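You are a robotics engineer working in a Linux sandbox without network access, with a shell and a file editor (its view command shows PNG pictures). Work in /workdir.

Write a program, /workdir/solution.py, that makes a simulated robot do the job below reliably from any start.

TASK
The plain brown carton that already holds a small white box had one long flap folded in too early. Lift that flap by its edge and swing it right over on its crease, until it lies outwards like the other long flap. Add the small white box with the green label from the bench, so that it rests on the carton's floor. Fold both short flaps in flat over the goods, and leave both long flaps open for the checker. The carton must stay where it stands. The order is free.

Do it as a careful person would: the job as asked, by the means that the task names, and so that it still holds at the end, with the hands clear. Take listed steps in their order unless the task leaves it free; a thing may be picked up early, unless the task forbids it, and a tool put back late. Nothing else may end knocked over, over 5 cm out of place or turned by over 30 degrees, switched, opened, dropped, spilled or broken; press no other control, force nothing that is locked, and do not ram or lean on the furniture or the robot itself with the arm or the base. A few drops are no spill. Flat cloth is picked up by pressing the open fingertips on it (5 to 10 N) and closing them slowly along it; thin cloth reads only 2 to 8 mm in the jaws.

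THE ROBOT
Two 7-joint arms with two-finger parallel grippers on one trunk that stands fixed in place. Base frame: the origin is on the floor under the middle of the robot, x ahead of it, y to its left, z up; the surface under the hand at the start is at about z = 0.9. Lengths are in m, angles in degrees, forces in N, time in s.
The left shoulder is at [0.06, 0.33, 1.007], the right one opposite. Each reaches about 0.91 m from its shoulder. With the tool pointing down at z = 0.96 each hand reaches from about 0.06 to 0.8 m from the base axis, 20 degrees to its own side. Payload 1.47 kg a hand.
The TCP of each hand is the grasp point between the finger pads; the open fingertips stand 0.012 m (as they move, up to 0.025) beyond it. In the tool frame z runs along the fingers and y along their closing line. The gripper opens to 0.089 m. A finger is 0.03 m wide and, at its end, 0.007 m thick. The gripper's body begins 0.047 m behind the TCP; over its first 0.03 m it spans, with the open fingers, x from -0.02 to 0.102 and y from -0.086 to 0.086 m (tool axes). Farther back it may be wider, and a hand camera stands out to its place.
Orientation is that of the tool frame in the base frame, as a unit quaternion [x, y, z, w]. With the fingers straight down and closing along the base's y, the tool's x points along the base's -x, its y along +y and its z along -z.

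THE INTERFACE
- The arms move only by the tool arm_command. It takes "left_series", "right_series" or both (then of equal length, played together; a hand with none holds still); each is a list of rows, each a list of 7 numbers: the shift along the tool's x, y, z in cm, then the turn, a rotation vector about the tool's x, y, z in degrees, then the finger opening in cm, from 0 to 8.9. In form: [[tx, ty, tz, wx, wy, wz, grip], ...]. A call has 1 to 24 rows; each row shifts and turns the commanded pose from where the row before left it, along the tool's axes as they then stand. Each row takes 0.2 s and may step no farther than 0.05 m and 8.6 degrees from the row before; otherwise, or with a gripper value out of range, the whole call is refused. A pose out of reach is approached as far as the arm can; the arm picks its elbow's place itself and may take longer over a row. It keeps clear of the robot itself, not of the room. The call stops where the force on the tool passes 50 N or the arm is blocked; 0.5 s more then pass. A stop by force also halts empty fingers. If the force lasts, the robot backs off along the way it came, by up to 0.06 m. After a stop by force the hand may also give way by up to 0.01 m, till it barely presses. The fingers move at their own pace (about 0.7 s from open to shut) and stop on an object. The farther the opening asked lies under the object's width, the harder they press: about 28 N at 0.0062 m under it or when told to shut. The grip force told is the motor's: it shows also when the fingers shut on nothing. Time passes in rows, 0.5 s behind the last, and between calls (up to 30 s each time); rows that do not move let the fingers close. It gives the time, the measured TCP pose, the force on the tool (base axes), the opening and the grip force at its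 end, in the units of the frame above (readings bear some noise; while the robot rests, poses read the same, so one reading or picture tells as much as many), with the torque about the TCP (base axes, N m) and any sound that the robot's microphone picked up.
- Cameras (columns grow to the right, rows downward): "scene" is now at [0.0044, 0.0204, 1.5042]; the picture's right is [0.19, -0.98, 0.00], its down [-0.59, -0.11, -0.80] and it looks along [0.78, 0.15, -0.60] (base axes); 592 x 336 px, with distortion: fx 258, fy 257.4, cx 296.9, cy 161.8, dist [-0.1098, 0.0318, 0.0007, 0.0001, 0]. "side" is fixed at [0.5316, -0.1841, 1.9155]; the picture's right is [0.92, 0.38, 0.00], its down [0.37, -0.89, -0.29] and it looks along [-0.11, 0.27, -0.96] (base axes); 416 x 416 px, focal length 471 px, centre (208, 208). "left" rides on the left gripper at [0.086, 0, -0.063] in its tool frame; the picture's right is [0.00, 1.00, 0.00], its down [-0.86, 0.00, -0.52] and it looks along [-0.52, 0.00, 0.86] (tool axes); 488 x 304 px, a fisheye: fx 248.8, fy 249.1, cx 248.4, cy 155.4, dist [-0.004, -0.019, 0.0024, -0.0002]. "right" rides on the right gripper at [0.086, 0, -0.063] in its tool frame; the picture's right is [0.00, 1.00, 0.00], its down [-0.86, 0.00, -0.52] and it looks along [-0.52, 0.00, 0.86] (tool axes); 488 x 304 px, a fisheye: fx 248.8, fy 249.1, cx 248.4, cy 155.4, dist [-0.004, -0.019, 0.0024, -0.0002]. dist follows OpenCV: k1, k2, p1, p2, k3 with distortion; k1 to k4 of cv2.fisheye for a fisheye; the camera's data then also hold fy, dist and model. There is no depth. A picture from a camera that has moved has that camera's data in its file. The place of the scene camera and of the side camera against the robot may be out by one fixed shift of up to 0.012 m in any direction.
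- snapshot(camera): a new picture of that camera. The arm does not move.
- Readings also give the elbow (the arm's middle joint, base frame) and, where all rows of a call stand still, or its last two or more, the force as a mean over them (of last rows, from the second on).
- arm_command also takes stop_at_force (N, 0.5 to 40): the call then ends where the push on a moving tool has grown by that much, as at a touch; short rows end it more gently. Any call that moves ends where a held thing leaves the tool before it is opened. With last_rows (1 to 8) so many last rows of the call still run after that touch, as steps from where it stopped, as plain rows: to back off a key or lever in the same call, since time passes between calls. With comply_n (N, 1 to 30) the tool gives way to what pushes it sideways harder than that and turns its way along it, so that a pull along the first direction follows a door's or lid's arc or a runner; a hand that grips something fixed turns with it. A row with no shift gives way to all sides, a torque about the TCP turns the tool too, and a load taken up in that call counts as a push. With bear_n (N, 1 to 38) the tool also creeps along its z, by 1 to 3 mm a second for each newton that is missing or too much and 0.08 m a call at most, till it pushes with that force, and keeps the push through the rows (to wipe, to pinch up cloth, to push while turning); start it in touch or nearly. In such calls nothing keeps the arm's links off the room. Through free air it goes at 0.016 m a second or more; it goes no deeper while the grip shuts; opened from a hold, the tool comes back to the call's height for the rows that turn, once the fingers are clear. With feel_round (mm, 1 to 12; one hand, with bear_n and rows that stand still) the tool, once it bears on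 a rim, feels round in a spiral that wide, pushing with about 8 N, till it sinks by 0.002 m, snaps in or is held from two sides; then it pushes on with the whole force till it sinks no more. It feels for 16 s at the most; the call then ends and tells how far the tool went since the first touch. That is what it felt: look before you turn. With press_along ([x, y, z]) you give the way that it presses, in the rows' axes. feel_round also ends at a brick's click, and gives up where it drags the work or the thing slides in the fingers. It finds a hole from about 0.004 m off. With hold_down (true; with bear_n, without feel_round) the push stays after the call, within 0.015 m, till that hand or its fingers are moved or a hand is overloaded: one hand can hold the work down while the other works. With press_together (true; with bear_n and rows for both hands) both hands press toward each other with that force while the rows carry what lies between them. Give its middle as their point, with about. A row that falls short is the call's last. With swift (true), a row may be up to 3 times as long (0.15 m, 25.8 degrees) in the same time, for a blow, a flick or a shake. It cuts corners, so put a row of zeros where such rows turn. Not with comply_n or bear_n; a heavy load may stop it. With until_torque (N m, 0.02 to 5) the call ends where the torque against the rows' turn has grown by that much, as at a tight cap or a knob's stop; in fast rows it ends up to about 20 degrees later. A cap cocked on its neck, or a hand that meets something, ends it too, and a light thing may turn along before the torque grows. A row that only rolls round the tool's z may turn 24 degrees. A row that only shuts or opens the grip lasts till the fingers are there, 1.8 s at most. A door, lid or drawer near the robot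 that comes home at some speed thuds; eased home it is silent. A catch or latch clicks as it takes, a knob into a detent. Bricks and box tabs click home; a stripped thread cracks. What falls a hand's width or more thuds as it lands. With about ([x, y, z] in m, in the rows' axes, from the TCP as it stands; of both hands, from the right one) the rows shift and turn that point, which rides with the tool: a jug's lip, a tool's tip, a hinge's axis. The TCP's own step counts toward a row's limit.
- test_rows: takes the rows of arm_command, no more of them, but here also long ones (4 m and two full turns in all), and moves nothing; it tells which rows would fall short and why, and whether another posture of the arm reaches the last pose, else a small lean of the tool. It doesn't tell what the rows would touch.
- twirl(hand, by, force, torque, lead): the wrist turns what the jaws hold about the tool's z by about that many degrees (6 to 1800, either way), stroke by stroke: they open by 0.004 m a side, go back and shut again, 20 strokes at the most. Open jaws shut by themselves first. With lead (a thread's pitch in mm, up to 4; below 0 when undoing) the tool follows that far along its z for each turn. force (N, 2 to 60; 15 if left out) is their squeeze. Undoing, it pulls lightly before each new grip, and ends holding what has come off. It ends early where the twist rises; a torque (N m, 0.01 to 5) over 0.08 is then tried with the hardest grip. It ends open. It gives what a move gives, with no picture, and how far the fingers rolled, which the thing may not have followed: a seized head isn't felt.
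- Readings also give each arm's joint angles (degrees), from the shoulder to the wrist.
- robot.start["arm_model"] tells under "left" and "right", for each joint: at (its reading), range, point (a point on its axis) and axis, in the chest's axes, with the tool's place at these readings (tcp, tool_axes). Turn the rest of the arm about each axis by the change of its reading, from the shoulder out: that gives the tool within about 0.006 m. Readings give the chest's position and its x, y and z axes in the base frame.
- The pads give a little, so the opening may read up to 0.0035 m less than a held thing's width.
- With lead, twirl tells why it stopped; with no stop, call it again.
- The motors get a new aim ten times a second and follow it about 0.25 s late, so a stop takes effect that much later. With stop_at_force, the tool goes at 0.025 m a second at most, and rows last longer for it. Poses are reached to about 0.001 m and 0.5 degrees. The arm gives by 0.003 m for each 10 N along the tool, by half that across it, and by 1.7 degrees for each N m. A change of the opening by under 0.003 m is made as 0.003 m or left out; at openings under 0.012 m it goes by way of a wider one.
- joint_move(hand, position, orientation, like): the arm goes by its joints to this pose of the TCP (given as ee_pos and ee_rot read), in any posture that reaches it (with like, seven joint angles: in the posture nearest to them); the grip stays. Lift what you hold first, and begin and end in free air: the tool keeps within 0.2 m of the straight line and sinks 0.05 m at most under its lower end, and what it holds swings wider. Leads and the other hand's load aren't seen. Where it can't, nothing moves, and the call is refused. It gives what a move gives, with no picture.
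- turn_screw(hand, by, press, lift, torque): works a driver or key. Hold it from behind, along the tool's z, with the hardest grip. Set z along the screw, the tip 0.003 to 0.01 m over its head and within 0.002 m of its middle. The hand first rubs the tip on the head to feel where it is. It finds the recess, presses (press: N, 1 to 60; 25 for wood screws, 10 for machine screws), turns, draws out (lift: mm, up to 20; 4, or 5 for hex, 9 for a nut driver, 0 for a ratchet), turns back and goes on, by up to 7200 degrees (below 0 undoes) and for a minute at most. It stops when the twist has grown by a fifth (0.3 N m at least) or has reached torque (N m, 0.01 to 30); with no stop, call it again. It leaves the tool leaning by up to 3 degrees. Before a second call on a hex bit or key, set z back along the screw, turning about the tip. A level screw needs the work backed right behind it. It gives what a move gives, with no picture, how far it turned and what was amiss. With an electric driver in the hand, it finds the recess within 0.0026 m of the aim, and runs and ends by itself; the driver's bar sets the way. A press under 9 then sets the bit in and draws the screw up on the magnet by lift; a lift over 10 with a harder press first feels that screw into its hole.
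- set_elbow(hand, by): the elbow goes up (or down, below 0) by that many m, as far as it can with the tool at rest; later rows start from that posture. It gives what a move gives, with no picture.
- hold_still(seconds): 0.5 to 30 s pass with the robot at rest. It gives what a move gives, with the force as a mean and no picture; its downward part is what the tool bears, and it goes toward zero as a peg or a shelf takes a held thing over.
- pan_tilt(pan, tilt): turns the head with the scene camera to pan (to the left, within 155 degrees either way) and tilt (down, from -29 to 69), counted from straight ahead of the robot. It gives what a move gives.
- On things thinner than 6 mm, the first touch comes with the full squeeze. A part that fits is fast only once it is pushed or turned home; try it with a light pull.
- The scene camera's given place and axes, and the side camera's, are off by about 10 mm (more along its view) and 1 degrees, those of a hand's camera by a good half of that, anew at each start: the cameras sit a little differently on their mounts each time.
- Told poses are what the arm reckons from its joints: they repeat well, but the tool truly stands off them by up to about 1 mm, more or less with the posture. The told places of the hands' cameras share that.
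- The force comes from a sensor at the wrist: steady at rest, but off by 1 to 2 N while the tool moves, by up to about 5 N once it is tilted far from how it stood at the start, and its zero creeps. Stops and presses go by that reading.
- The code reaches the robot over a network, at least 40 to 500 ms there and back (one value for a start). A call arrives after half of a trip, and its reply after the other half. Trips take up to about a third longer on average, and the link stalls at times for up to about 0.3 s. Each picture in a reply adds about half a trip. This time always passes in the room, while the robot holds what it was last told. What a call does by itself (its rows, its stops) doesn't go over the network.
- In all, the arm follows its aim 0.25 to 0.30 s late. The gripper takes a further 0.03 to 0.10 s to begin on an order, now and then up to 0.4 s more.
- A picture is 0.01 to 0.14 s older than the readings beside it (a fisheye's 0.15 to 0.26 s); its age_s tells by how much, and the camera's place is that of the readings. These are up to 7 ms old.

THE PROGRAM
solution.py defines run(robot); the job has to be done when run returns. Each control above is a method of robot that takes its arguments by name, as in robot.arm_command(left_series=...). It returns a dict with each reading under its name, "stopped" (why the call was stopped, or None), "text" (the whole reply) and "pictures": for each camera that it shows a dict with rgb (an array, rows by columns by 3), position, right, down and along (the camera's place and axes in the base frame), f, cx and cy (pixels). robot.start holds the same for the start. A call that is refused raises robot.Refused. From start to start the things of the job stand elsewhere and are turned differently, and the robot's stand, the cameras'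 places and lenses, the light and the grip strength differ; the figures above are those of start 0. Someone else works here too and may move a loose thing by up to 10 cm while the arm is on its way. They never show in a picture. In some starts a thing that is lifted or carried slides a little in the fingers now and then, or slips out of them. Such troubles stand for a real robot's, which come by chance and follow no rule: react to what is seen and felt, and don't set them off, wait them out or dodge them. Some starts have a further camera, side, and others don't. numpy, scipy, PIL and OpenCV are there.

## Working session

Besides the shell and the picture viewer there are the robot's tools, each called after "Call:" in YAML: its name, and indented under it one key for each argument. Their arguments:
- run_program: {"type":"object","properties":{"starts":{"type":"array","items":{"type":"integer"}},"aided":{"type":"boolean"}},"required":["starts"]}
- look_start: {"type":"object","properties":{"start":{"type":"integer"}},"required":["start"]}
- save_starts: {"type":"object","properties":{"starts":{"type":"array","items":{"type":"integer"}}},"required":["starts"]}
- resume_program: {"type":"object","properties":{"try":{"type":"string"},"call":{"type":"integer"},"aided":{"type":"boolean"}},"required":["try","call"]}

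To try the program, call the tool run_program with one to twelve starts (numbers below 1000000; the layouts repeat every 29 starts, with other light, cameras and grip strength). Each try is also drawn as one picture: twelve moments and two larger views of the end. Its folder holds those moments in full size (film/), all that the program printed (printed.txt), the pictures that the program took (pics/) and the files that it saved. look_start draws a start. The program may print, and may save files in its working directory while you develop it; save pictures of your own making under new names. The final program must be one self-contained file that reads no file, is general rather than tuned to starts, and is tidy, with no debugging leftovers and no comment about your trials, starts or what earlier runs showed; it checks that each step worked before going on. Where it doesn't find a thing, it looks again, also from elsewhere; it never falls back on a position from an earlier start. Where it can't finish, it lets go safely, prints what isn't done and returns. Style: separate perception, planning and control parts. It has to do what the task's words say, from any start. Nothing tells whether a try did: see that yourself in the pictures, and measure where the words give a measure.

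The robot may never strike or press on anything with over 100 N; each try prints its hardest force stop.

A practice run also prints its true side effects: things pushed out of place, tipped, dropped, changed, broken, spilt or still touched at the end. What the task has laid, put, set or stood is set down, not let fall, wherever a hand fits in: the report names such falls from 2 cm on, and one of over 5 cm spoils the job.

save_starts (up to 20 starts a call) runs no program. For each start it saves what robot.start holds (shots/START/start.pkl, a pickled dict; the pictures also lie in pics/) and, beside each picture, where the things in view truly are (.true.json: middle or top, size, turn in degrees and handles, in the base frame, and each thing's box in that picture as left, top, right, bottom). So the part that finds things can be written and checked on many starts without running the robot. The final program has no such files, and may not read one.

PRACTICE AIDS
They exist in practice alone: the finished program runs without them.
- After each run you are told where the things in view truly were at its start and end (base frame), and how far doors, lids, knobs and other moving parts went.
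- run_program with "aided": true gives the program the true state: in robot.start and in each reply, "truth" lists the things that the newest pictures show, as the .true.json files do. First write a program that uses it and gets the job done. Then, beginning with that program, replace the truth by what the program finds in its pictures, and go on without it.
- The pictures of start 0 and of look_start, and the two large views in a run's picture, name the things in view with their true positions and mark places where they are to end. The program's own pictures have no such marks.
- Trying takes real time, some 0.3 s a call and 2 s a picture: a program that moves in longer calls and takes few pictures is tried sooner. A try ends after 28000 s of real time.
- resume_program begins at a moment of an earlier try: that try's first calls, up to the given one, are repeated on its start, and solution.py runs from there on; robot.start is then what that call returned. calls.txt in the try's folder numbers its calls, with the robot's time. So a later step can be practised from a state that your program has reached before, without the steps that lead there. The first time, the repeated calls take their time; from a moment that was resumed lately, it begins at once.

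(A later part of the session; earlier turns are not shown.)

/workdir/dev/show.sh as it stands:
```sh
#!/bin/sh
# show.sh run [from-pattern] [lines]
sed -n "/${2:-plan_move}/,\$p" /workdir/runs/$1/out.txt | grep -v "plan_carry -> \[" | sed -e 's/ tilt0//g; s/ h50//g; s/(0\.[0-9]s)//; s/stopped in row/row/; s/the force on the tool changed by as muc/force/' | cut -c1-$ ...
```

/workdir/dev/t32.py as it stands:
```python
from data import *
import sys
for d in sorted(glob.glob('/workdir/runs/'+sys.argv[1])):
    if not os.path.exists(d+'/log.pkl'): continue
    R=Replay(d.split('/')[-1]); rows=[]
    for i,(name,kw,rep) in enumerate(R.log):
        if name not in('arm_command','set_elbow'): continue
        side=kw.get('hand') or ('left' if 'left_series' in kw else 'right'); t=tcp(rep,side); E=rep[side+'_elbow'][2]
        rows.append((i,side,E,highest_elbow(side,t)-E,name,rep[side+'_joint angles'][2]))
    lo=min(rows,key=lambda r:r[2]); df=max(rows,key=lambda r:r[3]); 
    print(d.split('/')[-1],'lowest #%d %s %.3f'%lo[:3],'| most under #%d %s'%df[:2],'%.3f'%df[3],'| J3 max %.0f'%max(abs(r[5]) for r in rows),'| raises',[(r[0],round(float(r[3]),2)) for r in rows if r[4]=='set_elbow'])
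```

Call:
run_program:
  starts: [7,13,14,15,16,17]
  aided: true

```text
start 7: the program ran to its end; ended at 271 s after 148 calls; force stops 0; side effects: none; picture: runs/012_start7/film.png
truly, at the start (base frame, m): order box long back flap middle [0.576, -0.18, 1.023], turned to 21.6 degrees (shut 0.0, open 190.0); box of cable clips middle [0.465, 0.153, 0.925], turned -160.0 degrees; order box inside top [0.53, -0.18, 0.904], turned -90.0 degrees; order box short left flap middle [0.53, -0.039, 1.036], turned to 125.0 degrees (shut 0.0, open 190.0); order box short right flap middle [0.53, -0.321, 1.036], turned to 125.0 degrees (shut 0.0, open 190.0); order box long front flap middle [0.407, -0.18, 1.007], turned to 180.5 degrees (shut 0.0, open 190.0); stretch film dispenser middle [0.669, 0.163, 0.936], turned -52.0 degrees; staple gun lever middle [0.548, 0.356, 1.032], turned to -0.0 degrees (shut 0.0, open 22.0); staple gun magazine slider middle [0.529, 0.234, 0.916], slid to 0.0 (shut 0.0, open 0.09); order box middle [0.53, -0.18, 0.953], turned -90.0 degrees; box of wood screws middle [0.53, -0.24, 0.934], turned -90.0 degrees; staple gun middle [0.545, 0.336, 0.961], turned -99.0 degrees; stretch film dispenser film roll middle [0.729, 0.21, 0.936], turned to -0.0 degrees (shut 0.0, open 360.0)
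truly, at the end (base frame, m): order box long back flap middle [0.653, -0.18, 1.007], turned to 180.6 degrees (shut 0.0, open 190.0); box of cable clips middle [0.53, -0.126, 0.929], turned 60.0 degrees; order box inside top [0.53, -0.18, 0.904], turned -90.0 degrees; order box short left flap middle [0.53, -0.102, 1.004], turned to 1.4 degrees (shut 0.0, open 190.0); order box short right flap middle [0.53, -0.258, 1.004], turned to 1.0 degrees (shut 0.0, open 190.0); order box long front flap middle [0.407, -0.18, 1.007], turned to 180.9 degrees (shut 0.0, open 190.0); staple gun lever middle [0.548, 0.356, 1.032], turned to -0.0 degrees (shut 0.0, open 22.0); box of wood screws middle [0.53, -0.24, 0.934], turned -90.0 degrees; staple gun middle [0.545, 0.336, 0.961], turned -99.0 degrees; order box middle [0.53, -0.18, 0.953], turned -90.0 degrees; staple gun magazine slider middle [0.529, 0.234, 0.916], slid to 0.0 (shut 0.0, open 0.09); cable reel first socket flap middle [0.605, 0.603, 1.096], turned to 0.0 degrees (shut 0.0, open 95.0); stretch film dispenser middle [0.669, 0.163, 0.936], turned -52.0 degrees
truly, parts that move: order box long back flap turns from 0 (shut) to 190 (open) degrees: 21.6 at the start, 21.6 to 180.6 on the way, 180.6 at the end; order box short left flap turns from 0 (shut) to 190 (open) degrees: 125 at the start, 1.4 to 125.1 on the way, 1.4 at the end; order box short right flap turns from 0 (shut) to 190 (open) degrees: 125 at the start, 1 to 125.1 on the way, 1 at the end; order box long front flap turns from 0 (shut) to 190 (open) degrees: 180.5 at the start, 180.5 to 180.9 on the way, 180.9 at the end; staple gun lever turns from 0 (shut) to 22 (open) degrees: -0 at the start, -0 to -0 on the way, -0 at the end; staple gun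 magazine slider slides from 0 (shut) to 90 (open) mm: 0 at the start, 0 to 0 on the way, 0 at the end; stretch film dispenser film roll turns from 0 (shut) to 360 (open) degrees: -0 at the start, -0 to -0 on the way, -0 at the end; cable reel first socket flap turns from 0 (shut) to 95 (open) degrees: 0 at the start, 0 to 0 on the way, 0 at the end
Done.

start 13: the program ran to its end; ended at 251 s after 155 calls; force stops 0; side effects: none; picture: runs/012_start13/film.png
truly, at the start (base frame, m): order box long back flap middle [0.626, -0.13, 1.023], turned to 21.6 degrees (shut 0.0, open 190.0); box of cable clips middle [0.422, 0.098, 0.925], turned -56.0 degrees; order box inside top [0.58, -0.13, 0.904], turned -90.0 degrees; order box short left flap middle [0.58, 0.011, 1.036], turned to 125.0 degrees (shut 0.0, open 190.0); order box short right flap middle [0.58, -0.271, 1.036], turned to 125.0 degrees (shut 0.0, open 190.0); order box long front flap middle [0.457, -0.13, 1.007], turned to 180.5 degrees (shut 0.0, open 190.0); order box middle [0.58, -0.13, 0.953], turned -90.0 degrees; staple gun magazine slider middle [0.579, 0.284, 0.916], slid to 0.0 (shut 0.0, open 0.09); staple gun lever middle [0.598, 0.406, 1.032], turned to -0.0 degrees (shut 0.0, open 22.0); box of wood screws middle [0.58, -0.19, 0.934], turned -90.0 degrees; stretch film dispenser middle [0.719, 0.213, 0.936], turned -52.0 degrees
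truly, at the end (base frame, m): order box long back flap middle [0.703, -0.13, 1.008], turned to 180.0 degrees (shut 0.0, open 190.0); box of cable clips middle [0.58, -0.076, 0.929], turned 60.0 degrees; order box inside top [0.58, -0.13, 0.904], turned -90.0 degrees; order box short left flap middle [0.58, -0.052, 1.004], turned to 1.2 degrees (shut 0.0, open 190.0); order box short right flap middle [0.58, -0.208, 1.004], turned to 1.4 degrees (shut 0.0, open 190.0); order box long front flap middle [0.457, -0.13, 1.007], turned to 181.0 degrees (shut 0.0, open 190.0); staple gun lever middle [0.598, 0.406, 1.032], turned to -0.0 degrees (shut 0.0, open 22.0); box of wood screws middle [0.58, -0.19, 0.934], turned -90.0 degrees; staple gun magazine slider middle [0.579, 0.284, 0.916], slid to 0.0 (shut 0.0, open 0.09); staple gun middle [0.595, 0.386, 0.961], turned -99.0 degrees; order box middle [0.58, -0.13, 0.953], turned -90.0 degrees
truly, parts that move: order box long back flap turns from 0 (shut) to 190 (open) degrees: 21.6 at the start, 21.6 to 180 on the way, 180 at the end; order box short left flap turns from 0 (shut) to 190 (open) degrees: 125 at the start, 1.2 to 125.1 on the way, 1.2 at the end; order box short right flap turns from 0 (shut) to 190 (open) degrees: 125 at the start, 1.4 to 125.1 on the way, 1.4 at the end; order box long front flap turns from 0 (shut) to 190 (open) degrees: 180.5 at the start, 180.5 to 181 on the way, 181 at the end; staple gun magazine slider slides from 0 (shut) to 90 (open) mm: 0 at the start, 0 to 0 on the way, 0 at the end; staple gun lever turns from 0 (shut) to 22 (open) degrees: -0 at the start, -0 to -0 on the way, -0 at the end; tape gun tape roll turns from 0 (shut) to 360 (open) degrees: 0.1 at the start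, 0.1 to 0.1 on the way, 0.1 at the end; cable reel first socket flap turns from 0 (shut) to 95 (open) degrees: 0 at the start, 0 to 0 on the way, 0 at the end
Done.

start 14: the program ran to its end; ended at 312 s after 183 calls; force stops 0; side effects: none; picture: runs/012_start14/film.png
truly, at the start (base frame, m): order box long back flap middle [0.576, -0.08, 1.023], turned to 21.6 degrees (shut 0.0, open 190.0); box of cable clips middle [0.302, 0.391, 0.925], turned 40.0 degrees; order box inside top [0.53, -0.08, 0.904], turned -90.0 degrees; order box short left flap middle [0.53, 0.061, 1.036], turned to 125.0 degrees (shut 0.0, open 190.0); order box short right flap middle [0.53, -0.221, 1.036], turned to 125.0 degrees (shut 0.0, open 190.0); order box long front flap middle [0.407, -0.08, 1.007], turned to 180.5 degrees (shut 0.0, open 190.0); staple gun magazine slider middle [0.529, 0.334, 0.916], slid to 0.0 (shut 0.0, open 0.09); order box middle [0.53, -0.08, 0.953], turned -90.0 degrees; staple gun lever middle [0.548, 0.456, 1.032], turned to -0.0 degrees (shut 0.0, open 22.0); stretch film dispenser middle [0.669, 0.263, 0.936], turned -52.0 degrees; box of wood screws middle [0.53, -0.14, 0.934], turned -90.0 degrees; staple gun middle [0.545, 0.436, 0.961], turned -99.0 degrees
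truly, at the end (base frame, m): order box long back flap middle [0.653, -0.08, 1.008], turned to 179.5 degrees (shut 0.0, open 190.0); box of cable clips middle [0.531, -0.027, 0.929], turned -119.0 degrees; order box short left flap middle [0.53, -0.002, 1.004], turned to 1.9 degrees (shut 0.0, open 190.0); order box short right flap middle [0.53, -0.158, 1.005], turned to 3.0 degrees (shut 0.0, open 190.0); order box long front flap middle [0.407, -0.08, 1.007], turned to 180.9 degrees (shut 0.0, open 190.0); staple gun lever middle [0.548, 0.456, 1.032], turned to -0.0 degrees (shut 0.0, open 22.0); staple gun magazine slider middle [0.529, 0.334, 0.916], slid to 0.0 (shut 0.0, open 0.09); box of wood screws middle [0.53, -0.14, 0.934], turned -90.0 degrees; staple gun middle [0.545, 0.436, 0.961], turned -99.0 degrees; order box middle [0.53, -0.08, 0.953], turned -90.0 degrees; stretch film dispenser middle [0.669, 0.263, 0.936], turned -52.0 degrees; tape gun middle [0.638, -0.386, 0.933], turned -112.0 degrees
truly, parts that move: order box long back flap turns from 0 (shut) to 190 (open) degrees: 21.6 at the start, 21.6 to 179.5 on the way, 179.5 at the end; order box short left flap turns from 0 (shut) to 190 (open) degrees: 125 at the start, 1.9 to 125.1 on the way, 1.9 at the end; order box short right flap turns from 0 (shut) to 190 (open) degrees: 125 at the start, 3 to 125.1 on the way, 3 at the end; order box long front flap turns from 0 (shut) to 190 (open) degrees: 180.5 at the start, 180.5 to 180.9 on the way, 180.9 at the end; staple gun magazine slider slides from 0 (shut) to 90 (open) mm: 0 at the start, 0 to 0 on the way, 0 at the end; staple gun lever turns from 0 (shut) to 22 (open) degrees: -0 at the start, -0 to -0 on the way, -0 at the end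; tape gun tape roll turns from 0 (shut) to 360 (open) degrees: 0.1 at the start, 0.1 to 0.1 on the way, 0.1 at the end; tape gun pressure roller turns from 0 (shut) to 360 (open) degrees: -0 at the start, -0 to -0 on the way, -0 at the end
Trying again: the box was moved.
Done.

start 15: the program ran to its end; ended at 330 s after 191 calls; force stops 0; side effects: none; picture: runs/012_start15/film.png
truly, at the start (base frame, m): order box long back flap middle [0.626, -0.18, 1.023], turned to 21.6 degrees (shut 0.0, open 190.0); box of cable clips middle [0.377, 0.073, 0.925], turned 156.0 degrees; order box inside top [0.58, -0.18, 0.904], turned -90.0 degrees; order box short left flap middle [0.58, -0.039, 1.036], turned to 125.0 degrees (shut 0.0, open 190.0); order box short right flap middle [0.58, -0.321, 1.036], turned to 125.0 degrees (shut 0.0, open 190.0); order box long front flap middle [0.457, -0.18, 1.007], turned to 180.5 degrees (shut 0.0, open 190.0); box of wood screws middle [0.58, -0.24, 0.934], turned -90.0 degrees; order box middle [0.58, -0.18, 0.953], turned -90.0 degrees
truly, at the end (base frame, m): order box long back flap middle [0.703, -0.18, 1.007], turned to 181.1 degrees (shut 0.0, open 190.0); box of cable clips middle [0.579, -0.128, 0.929], turned -120.0 degrees; order box inside top [0.58, -0.18, 0.904], turned -90.0 degrees; order box short left flap middle [0.58, -0.102, 1.004], turned to 1.5 degrees (shut 0.0, open 190.0); order box short right flap middle [0.58, -0.258, 1.004], turned to 0.9 degrees (shut 0.0, open 190.0); order box long front flap middle [0.457, -0.18, 1.007], turned to 181.0 degrees (shut 0.0, open 190.0); staple gun lever middle [0.598, 0.356, 1.032], turned to -0.0 degrees (shut 0.0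, open 22.0); box of wood screws middle [0.58, -0.24, 0.934], turned -90.0 degrees; staple gun middle [0.595, 0.336, 0.961], turned -99.0 degrees; order box middle [0.58, -0.18, 0.953], turned -90.0 degrees; staple gun magazine slider middle [0.579, 0.234, 0.916], slid to 0.0 (shut 0.0, open 0.09)
truly, parts that move: order box long back flap turns from 0 (shut) to 190 (open) degrees: 21.6 at the start, 21.6 to 181.1 on the way, 181.1 at the end; order box short left flap turns from 0 (shut) to 190 (open) degrees: 125 at the start, 1.5 to 125.1 on the way, 1.5 at the end; order box short right flap turns from 0 (shut) to 190 (open) degrees: 125 at the start, 0.9 to 125.1 on the way, 0.9 at the end; order box long front flap turns from 0 (shut) to 190 (open) degrees: 180.5 at the start, 180.5 to 181 on the way, 181 at the end; staple gun lever turns from 0 (shut) to 22 (open) degrees: -0 at the start, -0 to -0 on the way, -0 at the end; staple gun magazine slider slides from 0 (shut) to 90 (open) mm: 0 at the start, 0 to 0 on the way, 0 at the end; stretch film dispenser film roll turns from 0 (shut) to 360 (open) degrees: -0 at the start, -0 to -0 on the way, -0 at the end; cable reel first socket flap turns from 0 (shut) to 95 (open) degrees: 0 at the start, 0 to 0 on the way, 0 at the end
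Trying again: the box was moved.
Done.

start 16: the program ran to its end; ended at 302 s after 148 calls; force stops 0; side effects: none; picture: runs/012_start16/film.png
truly, at the start (base frame, m): order box long back flap middle [0.626, -0.13, 1.023], turned to 21.6 degrees (shut 0.0, open 190.0); box of cable clips middle [0.44, 0.138, 0.925], turned -25.0 degrees; order box inside top [0.58, -0.13, 0.904], turned -90.0 degrees; order box short left flap middle [0.58, 0.011, 1.036], turned to 125.0 degrees (shut 0.0, open 190.0); order box short right flap middle [0.58, -0.271, 1.036], turned to 125.0 degrees (shut 0.0, open 190.0); order box long front flap middle [0.457, -0.13, 1.007], turned to 180.5 degrees (shut 0.0, open 190.0); order box middle [0.58, -0.13, 0.953], turned -90.0 degrees; staple gun magazine slider middle [0.579, 0.284, 0.916], slid to 0.0 (shut 0.0, open 0.09); box of wood screws middle [0.58, -0.19, 0.934], turned -90.0 degrees; staple gun lever middle [0.598, 0.406, 1.032], turned to -0.0 degrees (shut 0.0, open 22.0); stretch film dispenser middle [0.719, 0.213, 0.936], turned -52.0 degrees
truly, at the end (base frame, m): order box long back flap middle [0.703, -0.13, 1.008], turned to 180.0 degrees (shut 0.0, open 190.0); box of cable clips middle [0.579, -0.077, 0.929], turned -120.0 degrees; order box inside top [0.58, -0.13, 0.904], turned -90.0 degrees; order box short left flap middle [0.58, -0.052, 1.004], turned to 2.1 degrees (shut 0.0, open 190.0); order box short right flap middle [0.58, -0.208, 1.004], turned to 1.4 degrees (shut 0.0, open 190.0); order box long front flap middle [0.457, -0.13, 1.007], turned to 180.9 degrees (shut 0.0, open 190.0); staple gun lever middle [0.598, 0.406, 1.032], turned to -0.0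 degrees (shut 0.0, open 22.0); box of wood screws middle [0.58, -0.19, 0.934], turned -90.0 degrees; staple gun magazine slider middle [0.579, 0.284, 0.916], slid to 0.0 (shut 0.0, open 0.09); staple gun middle [0.595, 0.386, 0.961], turned -99.0 degrees; order box middle [0.58, -0.13, 0.953], turned -90.0 degrees
truly, parts that move: order box long back flap turns from 0 (shut) to 190 (open) degrees: 21.6 at the start, 21.6 to 180 on the way, 180 at the end; order box short left flap turns from 0 (shut) to 190 (open) degrees: 125 at the start, 2.1 to 125.1 on the way, 2.1 at the end; order box short right flap turns from 0 (shut) to 190 (open) degrees: 125 at the start, 1.4 to 125.1 on the way, 1.4 at the end; order box long front flap turns from 0 (shut) to 190 (open) degrees: 180.5 at the start, 180.5 to 180.9 on the way, 180.9 at the end; staple gun magazine slider slides from 0 (shut) to 90 (open) mm: 0 at the start, 0 to 0 on the way, 0 at the end; staple gun lever turns from 0 (shut) to 22 (open) degrees: -0 at the start, -0 to -0 on the way, -0 at the end; tape gun tape roll turns from 0 (shut) to 360 (open) degrees: 0.1 at the start, 0.1 to 0.1 on the way, 0.1 at the end; cable reel first socket flap turns from 0 (shut) to 95 (open) degrees: 0 at the start, 0 to 0 on the way, 0 at the end
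Done.

start 17: the program ran to its end; ended at 335 s after 197 calls; force stops 0; side effects: none; picture: runs/012_start17/film.png
truly, at the start (base frame, m): order box long back flap middle [0.576, -0.18, 1.023], turned to 21.6 degrees (shut 0.0, open 190.0); box of cable clips middle [0.436, 0.376, 0.925], turned 175.0 degrees; order box inside top [0.53, -0.18, 0.904], turned -90.0 degrees; order box short left flap middle [0.53, -0.039, 1.036], turned to 125.0 degrees (shut 0.0, open 190.0); order box short right flap middle [0.53, -0.321, 1.036], turned to 125.0 degrees (shut 0.0, open 190.0); order box long front flap middle [0.407, -0.18, 1.007], turned to 180.5 degrees (shut 0.0, open 190.0); staple gun magazine slider middle [0.529, 0.234, 0.916], slid to 0.0 (shut 0.0, open 0.09); staple gun lever middle [0.548, 0.356, 1.032], turned to -0.0 degrees (shut 0.0, open 22.0); stretch film dispenser middle [0.669, 0.163, 0.936], turned -52.0 degrees; staple gun middle [0.545, 0.336, 0.961], turned -99.0 degrees; order box middle [0.53, -0.18, 0.953], turned -90.0 degrees; box of wood screws middle [0.53, -0.24, 0.934], turned -90.0 degrees; stretch film dispenser film roll middle [0.729, 0.21, 0.936], turned to -0.0 degrees (shut 0.0, open 360.0)
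truly, at the end (base frame, m): order box long back flap middle [0.653, -0.18, 1.007], turned to 180.5 degrees (shut 0.0, open 190.0); box of cable clips middle [0.527, -0.125, 0.929], turned -53.0 degrees; order box inside top [0.53, -0.18, 0.904], turned -90.0 degrees; order box short left flap middle [0.53, -0.102, 1.003], turned to 0.6 degrees (shut 0.0, open 190.0); order box short right flap middle [0.53, -0.258, 1.004], turned to 1.8 degrees (shut 0.0, open 190.0); order box long front flap middle [0.407, -0.18, 1.007], turned to 181.0 degrees (shut 0.0, open 190.0); staple gun lever middle [0.548, 0.356, 1.032], turned to -0.0 degrees (shut 0.0, open 22.0); staple gun middle [0.545, 0.336, 0.961], turned -99.0 degrees; box of wood screws middle [0.53, -0.24, 0.934], turned -90.0 degrees; order box middle [0.53, -0.18, 0.953], turned -90.0 degrees; staple gun magazine slider middle [0.529, 0.234, 0.916], slid to 0.0 (shut 0.0, open 0.09); cable reel first socket flap middle [0.604, 0.603, 1.096], turned to 0.0 degrees (shut 0.0, open 95.0); stretch film dispenser middle [0.669, 0.163, 0.936], turned -52.0 degrees
truly, parts that move: order box long back flap turns from 0 (shut) to 190 (open) degrees: 21.6 at the start, 21.6 to 180.5 on the way, 180.5 at the end; order box short left flap turns from 0 (shut) to 190 (open) degrees: 125 at the start, 0.6 to 125.1 on the way, 0.6 at the end; order box short right flap turns from 0 (shut) to 190 (open) degrees: 125 at the start, 1.8 to 125.1 on the way, 1.8 at the end; order box long front flap turns from 0 (shut) to 190 (open) degrees: 180.5 at the start, 180.5 to 181 on the way, 181 at the end; staple gun magazine slider slides from 0 (shut) to 90 (open) mm: 0 at the start, 0 to 0 on the way, 0 at the end; staple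 gun lever turns from 0 (shut) to 22 (open) degrees: -0 at the start, -0 to -0 on the way, -0 at the end; stretch film dispenser film roll turns from 0 (shut) to 360 (open) degrees: -0 at the start, -0 to -0 on the way, -0 at the end; cable reel first socket flap turns from 0 (shut) to 95 (open) degrees: 0 at the start, 0 to 0 on the way, 0 at the end
Trying again: the box was moved.
Done.
```

```bash
cd /workdir; timeout 300 python3 -u dev/t32.py '012_*'; grep -h "STOP\|!!" runs/012_start*/out.txt | cut -c1-170 | sed 's/stopped in row/row/; s/the force on the tool changed by as muc/force/' | head -50; grep -h "shows_label\|find_box ->" runs/012_start*/out.txt | cut -c1-120 | head -50
```

```text
012_start13 lowest #129 left 1.237 | most under #59 left 0.034 | J3 max 161 | raises []
012_start14 lowest #56 left 1.074 | most under #56 left 0.067 | J3 max 63 | raises [(20, -0.0), (57, 0.01), (144, 0.01)]
012_start15 lowest #89 left 1.209 | most under #156 right 0.073 | J3 max 156 | raises [(60, -0.0), (90, -0.0), (95, -0.0), (135, -0.0), (157, 0.01)]
012_start16 lowest #62 right 1.216 | most under #113 right 0.059 | J3 max 160 | raises [(63, -0.01), (114, 0.0)]
012_start17 lowest #152 left 1.208 | most under #113 left 0.042 | J3 max 80 | raises [(52, 0.01), (114, -0.0)]
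012_start7 lowest #63 right 1.203 | most under #127 left 0.035 | J3 max 98 | raises []
      #108 STOP right row 12 (right hand): the force on the tool changed by as mu [0.5805, -0.0751, 0.9481] [0.4, -0.3, 0.6] 0.064 []
  !! take_box: the box was moved
      #135 STOP left row 12 (left hand): force [0.5319, -0.0261, 0.9495] [-0.4, -0.2, 0.4] 0.0639 []
  !! take_box: the box was moved
      #143 STOP right row 13 (right hand): the force on the tool changed by as mu [0.5803, -0.1258, 0.9523] [0.0, -0.1, 0.2] 0.064 []
      #100 STOP right row 13 (right hand): the force on the tool changed by as mu [0.5783, -0.0774, 0.948] [0.2, 0.0, 0.6] 0.064 []
  !! take_box: the box was moved
      #149 STOP left row 14 (left hand): force [0.5362, -0.1381, 0.9485] [0.4, 0.1, -0.4] 0.064 []
      #102 STOP right row 12 (right hand): the force on the tool changed by as mu [0.5307, -0.1251, 0.9483] [0.0, 0.2, -0.1] 0.064 []
    #57 find_box -> [0.844, Box([0.4209, 0.0974, 0.925] y124 tilt0 h50)] (0.7s)
    #57 shows_label -> True (0.0s)
    #120 find_box -> [0.857, Box([0.5781, -0.0758, 0.929] y60 tilt0 h50)] (0.7s)
    #120 shows_label -> False (0.0s)
    #59 find_box -> [0.807, Box([0.3016, 0.3909, 0.925] y40 tilt0 h50)] (1.6s)
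    #59 shows_label -> True (0.0s)
    #92 find_box -> [0.867, Box([0.3014, 0.3087, 0.925] y38 tilt0 h50)] (0.8s)
    #92 shows_label -> True (0.0s)
    #150 find_box -> [0.805, Box([0.5298, -0.0275, 0.929] y61 tilt0 h50)] (0.8s)
    #150 shows_label -> False (0.0s)
    #57 find_box -> [0.880, Box([0.3764, 0.0724, 0.925] y156 tilt0 h50)] (1.2s)
    #57 shows_label -> True (0.0s)
    #92 find_box -> [0.790, Box([0.3546, -0.0224, 0.925] y150 tilt0 h50)] (1.8s)
    #92 shows_label -> True (0.0s)
    #155 find_box -> [0.839, Box([0.5781, -0.1281, 0.929] y61 tilt0 h50)] (0.5s)
    #155 shows_label -> False (0.0s)
    #57 find_box -> [0.824, Box([0.4391, 0.1374, 0.925] y155 tilt0 h50)] (1.0s)
    #57 shows_label -> True (0.0s)
    #112 find_box -> [0.846, Box([0.5781, -0.077, 0.929] y60 tilt0 h50)] (0.7s)
    #112 shows_label -> False (0.0s)
    #59 find_box -> [0.833, Box([0.4367, 0.3762, 0.925] y-5 tilt0 h50)] (0.6s)
    #59 shows_label -> True (0.0s)
    #92 find_box -> [0.979, Box([0.4497, 0.4582, 0.925] y-6 tilt0 h50)] (0.5s)
    #92 shows_label -> True (0.0s)
    #164 find_box -> [0.824, Box([0.5275, -0.1238, 0.929] y127 tilt0 h50)] (0.5s)
    #164 shows_label -> False (0.0s)
    #57 find_box -> [0.862, Box([0.4649, 0.1523, 0.925] y20 tilt0 h50)] (0.4s)
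    #57 shows_label -> True (0.0s)
    #114 find_box -> [0.793, Box([0.5289, -0.1264, 0.929] y60 tilt0 h50)] (1.4s)
    #114 shows_label -> False (0.0s)
```

View /workdir/runs/012_start17/film.png

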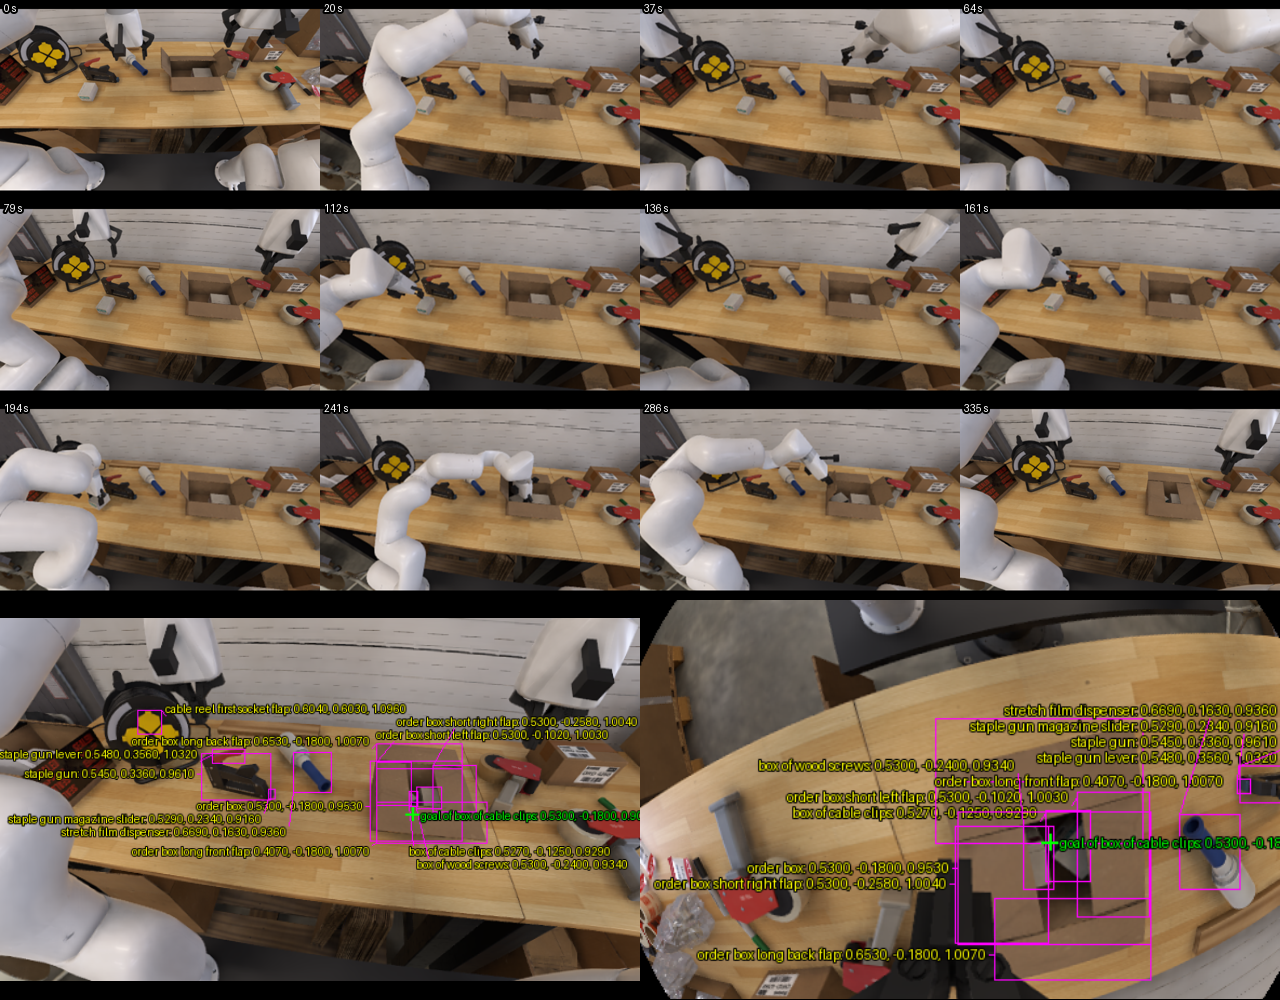

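Call:
run_program:
  starts: [47,48,49,50,52]
  aided: true

```text
start 47: the program ran to its end; ended at 1407 s after 682 calls; force stops 0; side effects: bench ware tipped; bench ware on the floor; bench carton front was changed; picture: runs/013_start47/film.png
truly, at the start (base frame, m): order box long back flap middle [0.576, -0.18, 1.023], turned to 21.6 degrees (shut 0.0, open 190.0); box of cable clips middle [0.407, 0.038, 0.925], turned 3.0 degrees; order box inside top [0.53, -0.18, 0.904], turned -90.0 degrees; order box short left flap middle [0.53, -0.039, 1.036], turned to 125.0 degrees (shut 0.0, open 190.0); order box short right flap middle [0.53, -0.321, 1.036], turned to 125.0 degrees (shut 0.0, open 190.0); order box long front flap middle [0.407, -0.18, 1.007], turned to 180.5 degrees (shut 0.0, open 190.0); box of wood screws middle [0.53, -0.24, 0.934], turned -90.0 degrees; order box middle [0.53, -0.18, 0.953], turned -90.0 degrees
truly, at the end (base frame, m): order box long back flap middle [0.653, -0.18, 1.008], turned to 179.3 degrees (shut 0.0, open 190.0); box of cable clips middle [0.19, -0.329, 0.032], turned -51.0 degrees; order box inside top [0.53, -0.18, 0.904], turned -90.0 degrees; order box short left flap middle [0.53, -0.039, 1.036], turned to 125.1 degrees (shut 0.0, open 190.0); order box short right flap middle [0.53, -0.321, 1.036], turned to 125.1 degrees (shut 0.0, open 190.0); order box long front flap middle [0.407, -0.18, 1.001], turned to 190.0 degrees (shut 0.0, open 190.0); staple gun lever middle [0.548, 0.356, 1.032], turned to -0.0 degrees (shut 0.0, open 22.0); staple gun middle [0.545, 0.336, 0.961], turned -99.0 degrees; box of wood screws middle [0.53, -0.24, 0.934], turned -90.0 degrees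; order box middle [0.53, -0.18, 0.953], turned -90.0 degrees; staple gun magazine slider middle [0.529, 0.234, 0.916], slid to 0.0 (shut 0.0, open 0.09); cable reel first socket flap middle [0.605, 0.603, 1.096], turned to 0.0 degrees (shut 0.0, open 95.0); stretch film dispenser middle [0.669, 0.163, 0.936], turned -52.0 degrees
truly, parts that move: order box long back flap turns from 0 (shut) to 190 (open) degrees: 21.6 at the start, 21.6 to 179.3 on the way, 179.3 at the end; order box short left flap turns from 0 (shut) to 190 (open) degrees: 125 at the start, 125 to 125.1 on the way, 125.1 at the end; order box short right flap turns from 0 (shut) to 190 (open) degrees: 125 at the start, 125 to 125.1 on the way, 125.1 at the end; order box long front flap turns from 0 (shut) to 190 (open) degrees: 180.5 at the start, 180.5 to 190 on the way, 190 at the end; staple gun lever turns from 0 (shut) to 22 (open) degrees: -0 at the start, -0 to -0 on the way, -0 at the end; staple gun magazine slider slides from 0 (shut) to 90 (open) mm: 0 at the start, 0 to 0 on the way, 0 at the end; cable reel first socket flap turns from 0 (shut) to 95 (open) degrees: 0 at the start, 0 to 0 on the way, 0 at the end; tape gun tape roll turns from 0 (shut) to 360 (open) degrees: 0.1 at the start, 0.1 to 0.1 on the way, 0.1 at the end
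Trying again: there is no way for the box as it is held.
Trying again: no hand gets at the box.
Trying again: the box was moved.
Trying again: no hand gets at the box.
Trying again: no hand gets at the box.
Trying again: no hand gets at the box.
Trying again: no hand gets at the box.
Not done: adding the box, folding in the short flaps, leaving both long flaps open (no hand gets at the box).

start 48: the program ran to its end; ended at 281 s after 144 calls; force stops 0; side effects: none; picture: runs/013_start48/film.png
truly, at the start (base frame, m): order box long back flap middle [0.576, -0.13, 1.023], turned to 21.6 degrees (shut 0.0, open 190.0); box of cable clips middle [0.429, 0.186, 0.925], turned 168.0 degrees; order box inside top [0.53, -0.13, 0.904], turned -90.0 degrees; order box short left flap middle [0.53, 0.011, 1.036], turned to 125.0 degrees (shut 0.0, open 190.0); order box short right flap middle [0.53, -0.271, 1.036], turned to 125.0 degrees (shut 0.0, open 190.0); order box long front flap middle [0.407, -0.13, 1.007], turned to 180.5 degrees (shut 0.0, open 190.0); order box middle [0.53, -0.13, 0.953], turned -90.0 degrees; staple gun magazine slider middle [0.529, 0.284, 0.916], slid to 0.0 (shut 0.0, open 0.09); stretch film dispenser middle [0.669, 0.213, 0.936], turned -52.0 degrees; box of wood screws middle [0.53, -0.19, 0.934], turned -90.0 degrees; staple gun lever middle [0.548, 0.406, 1.032], turned to -0.0 degrees (shut 0.0, open 22.0); staple gun middle [0.545, 0.386, 0.961], turned -99.0 degrees
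truly, at the end (base frame, m): order box long back flap middle [0.653, -0.13, 1.006], turned to 182.0 degrees (shut 0.0, open 190.0); box of cable clips middle [0.533, -0.077, 0.929], turned 112.0 degrees; order box short left flap middle [0.53, -0.052, 1.004], turned to 1.1 degrees (shut 0.0, open 190.0); order box short right flap middle [0.53, -0.208, 1.004], turned to 1.2 degrees (shut 0.0, open 190.0); order box long front flap middle [0.407, -0.13, 1.007], turned to 181.0 degrees (shut 0.0, open 190.0); staple gun lever middle [0.548, 0.406, 1.032], turned to -0.0 degrees (shut 0.0, open 22.0); box of wood screws middle [0.53, -0.19, 0.934], turned -90.0 degrees; staple gun middle [0.545, 0.386, 0.961], turned -99.0 degrees; staple gun magazine slider middle [0.529, 0.284, 0.916], slid to 0.0 (shut 0.0, open 0.09); order box middle [0.53, -0.13, 0.953], turned -90.0 degrees; stretch film dispenser middle [0.669, 0.213, 0.936], turned -52.0 degrees; tape gun middle [0.638, -0.436, 0.933], turned -112.0 degrees
truly, parts that move: order box long back flap turns from 0 (shut) to 190 (open) degrees: 21.6 at the start, 21.6 to 182 on the way, 182 at the end; order box short left flap turns from 0 (shut) to 190 (open) degrees: 125 at the start, 1.1 to 125.1 on the way, 1.1 at the end; order box short right flap turns from 0 (shut) to 190 (open) degrees: 125 at the start, 1.2 to 125.1 on the way, 1.2 at the end; order box long front flap turns from 0 (shut) to 190 (open) degrees: 180.5 at the start, 180.5 to 181 on the way, 181 at the end; staple gun magazine slider slides from 0 (shut) to 90 (open) mm: 0 at the start, 0 to 0 on the way, 0 at the end; staple gun lever turns from 0 (shut) to 22 (open) degrees: -0 at the start, -0 to -0 on the way, -0 at the end; tape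 gun tape roll turns from 0 (shut) to 360 (open) degrees: 0.1 at the start, 0.1 to 0.1 on the way, 0.1 at the end; tape gun pressure roller turns from 0 (shut) to 360 (open) degrees: -0 at the start, -0 to -0 on the way, -0 at the end
Done.

start 49: the program ran to its end; ended at 268 s after 156 calls; force stops 0; side effects: none; picture: runs/013_start49/film.png
truly, at the start (base frame, m): order box long back flap middle [0.576, -0.08, 1.023], turned to 21.6 degrees (shut 0.0, open 190.0); box of cable clips middle [0.317, 0.406, 0.925], turned 76.0 degrees; order box inside top [0.53, -0.08, 0.904], turned -90.0 degrees; order box short left flap middle [0.53, 0.061, 1.036], turned to 125.0 degrees (shut 0.0, open 190.0); order box short right flap middle [0.53, -0.221, 1.036], turned to 125.0 degrees (shut 0.0, open 190.0); order box long front flap middle [0.407, -0.08, 1.007], turned to 180.5 degrees (shut 0.0, open 190.0); box of wood screws middle [0.53, -0.14, 0.934], turned -90.0 degrees; order box middle [0.53, -0.08, 0.953], turned -90.0 degrees
truly, at the end (base frame, m): order box long back flap middle [0.653, -0.08, 1.007], turned to 181.1 degrees (shut 0.0, open 190.0); box of cable clips middle [0.531, -0.029, 0.929], turned -120.0 degrees; order box short left flap middle [0.53, -0.002, 1.004], turned to 1.9 degrees (shut 0.0, open 190.0); order box short right flap middle [0.53, -0.158, 1.004], turned to 1.9 degrees (shut 0.0, open 190.0); order box long front flap middle [0.407, -0.08, 1.007], turned to 180.9 degrees (shut 0.0, open 190.0); staple gun lever middle [0.548, 0.456, 1.032], turned to -0.0 degrees (shut 0.0, open 22.0); staple gun magazine slider middle [0.529, 0.334, 0.916], slid to 0.0 (shut 0.0, open 0.09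); box of wood screws middle [0.53, -0.14, 0.934], turned -90.0 degrees; staple gun middle [0.545, 0.436, 0.961], turned -99.0 degrees; order box middle [0.53, -0.08, 0.953], turned -90.0 degrees; stretch film dispenser middle [0.669, 0.263, 0.936], turned -52.0 degrees; tape gun middle [0.638, -0.386, 0.933], turned -112.0 degrees
truly, parts that move: order box long back flap turns from 0 (shut) to 190 (open) degrees: 21.6 at the start, 21.6 to 181.1 on the way, 181.1 at the end; order box short left flap turns from 0 (shut) to 190 (open) degrees: 125 at the start, 1.9 to 125.1 on the way, 1.9 at the end; order box short right flap turns from 0 (shut) to 190 (open) degrees: 125 at the start, 1.9 to 125.1 on the way, 1.9 at the end; order box long front flap turns from 0 (shut) to 190 (open) degrees: 180.5 at the start, 180.5 to 180.9 on the way, 180.9 at the end; staple gun lever turns from 0 (shut) to 22 (open) degrees: -0 at the start, -0 to -0 on the way, -0 at the end; staple gun magazine slider slides from 0 (shut) to 90 (open) mm: 0 at the start, 0 to 0 on the way, 0 at the end; tape gun tape roll turns from 0 (shut) to 360 (open) degrees: 0.1 at the start, 0.1 to 0.1 on the way, 0.1 at the end; tape gun pressure roller turns from 0 (shut) to 360 (open) degrees: -0 at the start, -0 to -0 on the way, -0 at the end
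Done.

start 50: the program ran to its end; ended at 341 s after 184 calls; force stops 0; side effects: none; picture: runs/013_start50/film.png
truly, at the start (base frame, m): order box long back flap middle [0.576, -0.08, 1.023], turned to 21.6 degrees (shut 0.0, open 190.0); box of cable clips middle [0.358, 0.154, 0.925], turned -165.0 degrees; order box inside top [0.53, -0.08, 0.904], turned -90.0 degrees; order box short left flap middle [0.53, 0.061, 1.036], turned to 125.0 degrees (shut 0.0, open 190.0); order box short right flap middle [0.53, -0.221, 1.036], turned to 125.0 degrees (shut 0.0, open 190.0); order box long front flap middle [0.407, -0.08, 1.007], turned to 180.5 degrees (shut 0.0, open 190.0); box of wood screws middle [0.53, -0.14, 0.934], turned -90.0 degrees; order box middle [0.53, -0.08, 0.953], turned -90.0 degrees
truly, at the end (base frame, m): order box long back flap middle [0.653, -0.08, 1.008], turned to 180.2 degrees (shut 0.0, open 190.0); box of cable clips middle [0.531, -0.026, 0.929], turned 60.0 degrees; order box short left flap middle [0.53, -0.002, 1.004], turned to 0.8 degrees (shut 0.0, open 190.0); order box short right flap middle [0.53, -0.158, 1.004], turned to 1.8 degrees (shut 0.0, open 190.0); order box long front flap middle [0.407, -0.08, 1.007], turned to 180.9 degrees (shut 0.0, open 190.0); staple gun lever middle [0.548, 0.456, 1.032], turned to -0.0 degrees (shut 0.0, open 22.0); staple gun magazine slider middle [0.529, 0.334, 0.916], slid to 0.0 (shut 0.0, open 0.09); box of wood screws middle [0.53, -0.14, 0.934], turned -90.0 degrees; staple gun middle [0.545, 0.436, 0.961], turned -99.0 degrees; order box middle [0.53, -0.08, 0.953], turned -90.0 degrees; stretch film dispenser middle [0.669, 0.263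, 0.936], turned -52.0 degrees; tape gun middle [0.638, -0.386, 0.933], turned -112.0 degrees
truly, parts that move: order box long back flap turns from 0 (shut) to 190 (open) degrees: 21.6 at the start, 21.6 to 180.2 on the way, 180.2 at the end; order box short left flap turns from 0 (shut) to 190 (open) degrees: 125 at the start, 0.8 to 125.1 on the way, 0.8 at the end; order box short right flap turns from 0 (shut) to 190 (open) degrees: 125 at the start, 1.8 to 125.1 on the way, 1.8 at the end; order box long front flap turns from 0 (shut) to 190 (open) degrees: 180.5 at the start, 180.5 to 180.9 on the way, 180.9 at the end; staple gun lever turns from 0 (shut) to 22 (open) degrees: -0 at the start, -0 to -0 on the way, -0 at the end; staple gun magazine slider slides from 0 (shut) to 90 (open) mm: 0 at the start, 0 to 0 on the way, 0 at the end; tape gun tape roll turns from 0 (shut) to 360 (open) degrees: 0.1 at the start, 0.1 to 0.1 on the way, 0.1 at the end; tape gun pressure roller turns from 0 (shut) to 360 (open) degrees: -0 at the start, -0 to -0 on the way, -0 at the end
Done.

start 52: the program ran to its end; ended at 304 s after 152 calls; force stops 0; side effects: none; picture: runs/013_start52/film.png
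truly, at the start (base frame, m): order box long back flap middle [0.576, -0.18, 1.023], turned to 21.6 degrees (shut 0.0, open 190.0); box of cable clips middle [0.384, 0.108, 0.925], turned 37.0 degrees; order box inside top [0.53, -0.18, 0.904], turned -90.0 degrees; order box short left flap middle [0.53, -0.039, 1.036], turned to 125.0 degrees (shut 0.0, open 190.0); order box short right flap middle [0.53, -0.321, 1.036], turned to 125.0 degrees (shut 0.0, open 190.0); order box long front flap middle [0.407, -0.18, 1.007], turned to 180.5 degrees (shut 0.0, open 190.0); staple gun magazine slider middle [0.529, 0.234, 0.916], slid to 0.0 (shut 0.0, open 0.09); staple gun lever middle [0.548, 0.356, 1.032], turned to -0.0 degrees (shut 0.0, open 22.0); stretch film dispenser middle [0.669, 0.163, 0.936], turned -52.0 degrees; order box middle [0.53, -0.18, 0.953], turned -90.0 degrees; box of wood screws middle [0.53, -0.24, 0.934], turned -90.0 degrees; staple gun middle [0.545, 0.336, 0.961], turned -99.0 degrees
truly, at the end (base frame, m): order box long back flap middle [0.653, -0.18, 1.008], turned to 179.2 degrees (shut 0.0, open 190.0); box of cable clips middle [0.53, -0.128, 0.929], turned -120.0 degrees; order box short left flap middle [0.53, -0.102, 1.004], turned to 1.0 degrees (shut 0.0, open 190.0); order box short right flap middle [0.53, -0.258, 1.004], turned to 1.2 degrees (shut 0.0, open 190.0); order box long front flap middle [0.407, -0.18, 1.007], turned to 181.0 degrees (shut 0.0, open 190.0); staple gun lever middle [0.548, 0.356, 1.032], turned to -0.0 degrees (shut 0.0, open 22.0); staple gun middle [0.545, 0.336, 0.961], turned -99.0 degrees; box of wood screws middle [0.53, -0.24, 0.934], turned -90.0 degrees; order box middle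 [0.53, -0.18, 0.953], turned -90.0 degrees; staple gun magazine slider middle [0.529, 0.234, 0.916], slid to 0.0 (shut 0.0, open 0.09); cable reel first socket flap middle [0.605, 0.603, 1.096], turned to 0.0 degrees (shut 0.0, open 95.0); stretch film dispenser middle [0.669, 0.163, 0.936], turned -52.0 degrees
truly, parts that move: order box long back flap turns from 0 (shut) to 190 (open) degrees: 21.6 at the start, 21.6 to 179.2 on the way, 179.2 at the end; order box short left flap turns from 0 (shut) to 190 (open) degrees: 125 at the start, 1 to 125.1 on the way, 1 at the end; order box short right flap turns from 0 (shut) to 190 (open) degrees: 125 at the start, 1.2 to 125.1 on the way, 1.2 at the end; order box long front flap turns from 0 (shut) to 190 (open) degrees: 180.5 at the start, 180.5 to 181 on the way, 181 at the end; staple gun magazine slider slides from 0 (shut) to 90 (open) mm: 0 at the start, 0 to 0 on the way, 0 at the end; staple gun lever turns from 0 (shut) to 22 (open) degrees: -0 at the start, -0 to -0 on the way, -0 at the end; cable reel first socket flap turns from 0 (shut) to 95 (open) degrees: 0 at the start, 0 to 0 on the way, 0 at the end; tape gun tape roll turns from 0 (shut) to 360 (open) degrees: 0.1 at the start, 0.1 to 0.1 on the way, 0.1 at the end
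Done.
```

```bash
cd /workdir; W=210 dev/show.sh 013_start47 seek_box 50
```

```text
#49 t76 > seek_box
  #49 find_boxes -> [[0.884, Box([0.4054, 0.0363, 0.925] y4)], [0.884, Box([0.4054, 0.0363, 0.925] y4)], [0.884, Box([0.4054, 0.0363, 0.925] y4)]..21] (4.7s)  TRUE [0.407, 0.038, 0.925] y3.0
  #49 t76 > inspect [0.405, 0.036, 0.925]
      #57 find_boxes -> [[0.889, Box([0.4057, 0.0365, 0.925] y4)], [0.889, Box([0.4057, 0.0365, 0.925] y4)], [0.889, Box([0.4057, 0.0365, 0.925] y4)]..10]   TRUE [0.407, 0.038, 0.925] y3.0
    #57 find_box -> [0.889, Box([0.4057, 0.0365, 0.925] y4)] 
    #57 shows_label -> True 
#57 plan_move -> Move(right Grip([0.0052, 0.0, 0.0182] z[0.21, 0.0, -0.98] o0.089 c1.0) P([0.407, 0.037, 0.944] y4 z[0.21, 0.01, -0.98]) relay=None) (14.5s)
#57 t97 > take_box Move(right Grip([0.0052, 0.0, 0.0182] z[0.21, 0.0, -0.98] o0.089 c1.0) P([0.407, 0.037, 0.944] y4 z[0.21, 0.01, -0.98]) relay=None)
      #60 elbow left [-0.0251, 0.3419, 1.292] -15.3 None
  #65 track_box -> [0.943, Box([0.4064, 0.0369, 0.925] y3)]   TRUE [0.407, 0.038, 0.925] y3.0
  #68 track_box -> [0.989, Box([0.4066, 0.0371, 0.925] y3)]   TRUE [0.407, 0.038, 0.925] y3.0
  #71 track_box -> [0.960, Box([0.4071, 0.0374, 0.925] y3)]   TRUE [0.407, 0.038, 0.925] y3.0
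#73 t142 > put_box Grip([0.0047, 0.0002, 0.0183] z[0.21, 0.0, -0.98] o0.089 c1.0) Packing None
  #75 find_held -> [0.954, Box([0.4074, 0.0361, 0.935] y3)]   TRUE [0.407, 0.036, 0.935] y3.0
  #75 plan_way -> [Box([0.5227, -0.1272, 0.929] y120), [P([0.408, 0.036, 0.954] y3 z[0.21, 0.01, -0.98]), P([0.408, 0.036, 1.038] y3 z[0.21, 0.01, -0.98]), P([0.408, 0.036, 1.038] y3 z[0.21, 0.01, -0.98])..42]]
  #78 find_held -> [0.874, Box([0.4065, 0.0362, 1.0185] y3)]   TRUE [0.406, 0.036, 1.019] y3.0
  #81 find_held -> [0.860, Box([0.4077, 0.0358, 1.1254] y3 tilt1)]   TRUE [0.407, 0.036, 1.126] y3.0
  #84 find_held -> [0.863, Box([0.3879, -0.0039, 1.1268] y-25 tilt1)]   TRUE [0.387, -0.003, 1.127] y-24.0
  #87 find_held -> [0.868, Box([0.374, -0.033, 1.1023] y-46 tilt1)]   TRUE [0.373, -0.032, 1.103] y-46.0
  #90 find_held -> [0.917, Box([0.3596, -0.063, 1.0671] y-67 tilt1)]   TRUE [0.36, -0.061, 1.067] y-66.0
  #93 find_held -> [0.818, Box([0.3407, -0.1032, 1.0629] y-94 tilt2)]   TRUE [0.341, -0.102, 1.063] y-94.0 tilt1
  #93 plan_way -> [Box([0.5227, -0.1272, 0.929] y120), [P([0.341, -0.103, 1.086] y-94 z[-0.02, -0.2, -0.98]), P([0.341, -0.103, 1.088] y-94 z[-0.02, -0.2, -0.98]), P([0.341, -0.103, 1.088] y-94 z[-0.02, -0.2, -
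  #96 find_held -> [0.906, Box([0.3126, -0.1449, 1.0521] y-129 tilt43)] (3.4s)  TRUE [0.333, -0.121, 1.065] y-128.0 tilt1
    !! plan_way: there is no way for the box as it is held
  !! put_box: there is no way for the box as it is held
#96 t165 > let_go
      #97 STOP right row 20 (right hand): the force on the tool changed by as mu [0.3313, -0.1221, 1.0522] [0.3, -0.4, 0.1] 0.064 []
  #97 follow -> False P([0.331, -0.122, 1.052] y-128 z[-0.12, -0.16, -0.98]) wanted P([0.332, -0.122, 0.98] y-128 z[-0.13, -0.16, -0.98])
      #99 STOP right  [0.3307, -0.1228, 1.1025] [0.0, -0.3, 0.2] 0.0725 ['heard: thud, thud']
#99 t177 > check_carton
  #113 read_flaps -> Carton([0.5288, -0.1812] 0.1 [189.0, 180.0, 125.6, 124.3]) (3.1s)
  fit_carton Carton([0.529, -0.1812] 0.1 [190.0, 179.9, 125.5, 125.1])
  #113 carton_support -> 0.921 
  #113 carton_support -> 0.921 
#113 t194 > seek_box
  #113 t194 > inspect [0.313, -0.145, 1.052]
      #117 elbow right [-0.095, -0.509, 1.1869] 3.3 None
      #122 find_boxes -> [[0.329, Box([0.1611, -0.2742, 0.9325] y132 h65)], [0.295, Box([0.1843, -0.2734, 0.945] y141 h90)], [0.287, Box([0.2116, -0.1189, 0.945] y91 h90)]..20]   TRUE [0.19, -0.329, 0.032] y-51
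      #122 track_box -> [0.401, Box([0.1553, -0.272, 0.9257] y120 tilt12 h65)]   TRUE [0.19, -0.329, 0.032] y-51.0 tilt90
      #122 track_box -> [0.436, Box([0.1826, -0.2789, 0.9434] y143 tilt22 h90)] (1.2s)  TRUE [0.19, -0.329, 0.032] y-51.0 tilt90
      #122 track_box -> [0.384, Box([0.2157, -0.1336, 0.9475] y90 tilt7 h90)]   TRUE [0.19, -0.329, 0.032] y-51.0 tilt90
    #122 find_box -> [0.436, Box([0.1826, -0.2789, 0.9434] y143 tilt22 h90)] (3.9s)
    #122 shows_label -> False 
  #122 find_boxes -> [[0.537, Box([0.7207, 0.2023, 0.925] y37)], [0.498, Box([0.7281, 0.2079, 0.925] y36)], [0.485, Box([0.7416, 0.2206, 0.9325] y39 h65)]..21] (4.4s)  TRUE [0.19, -0.329, 0.032] y-51.0 tilt90
  #122 t212 > inspect [0.721, 0.202, 0.925]
      #124 elbow right [-0.0312, -0.3632, 1.288] -20.3 None
      #131 find_boxes -> [[0.408, Box([0.7266, 0.1924, 0.9325] y38 h65)], [0.385, Box([0.7169, 0.1842, 0.945] y128 h90)], [0.375, Box([0.7062, 0.1857, 0.945] y38 h90)]..15]   TRUE [0.19, -0.329, 0.032] y-51.0 t
      #131 track_box -> [0.502, Box([0.723, 0.1967, 0.9568] y39 tilt11 h65)] (1.0s)  TRUE [0.19, -0.329, 0.032] y-51.0 tilt90
      #131 track_box -> [0.436, Box([0.7186, 0.1868, 0.8972] y129 tilt3 h90)] (1.0s)  TRUE [0.19, -0.329, 0.032] y-51.0 tilt90
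      #131 track_box -> [0.500, Box([0.7009, 0.1902, 0.9146] y37 tilt5 h90)] (1.3s)  TRUE [0.19, -0.329, 0.032] y-51.0 tilt90
```

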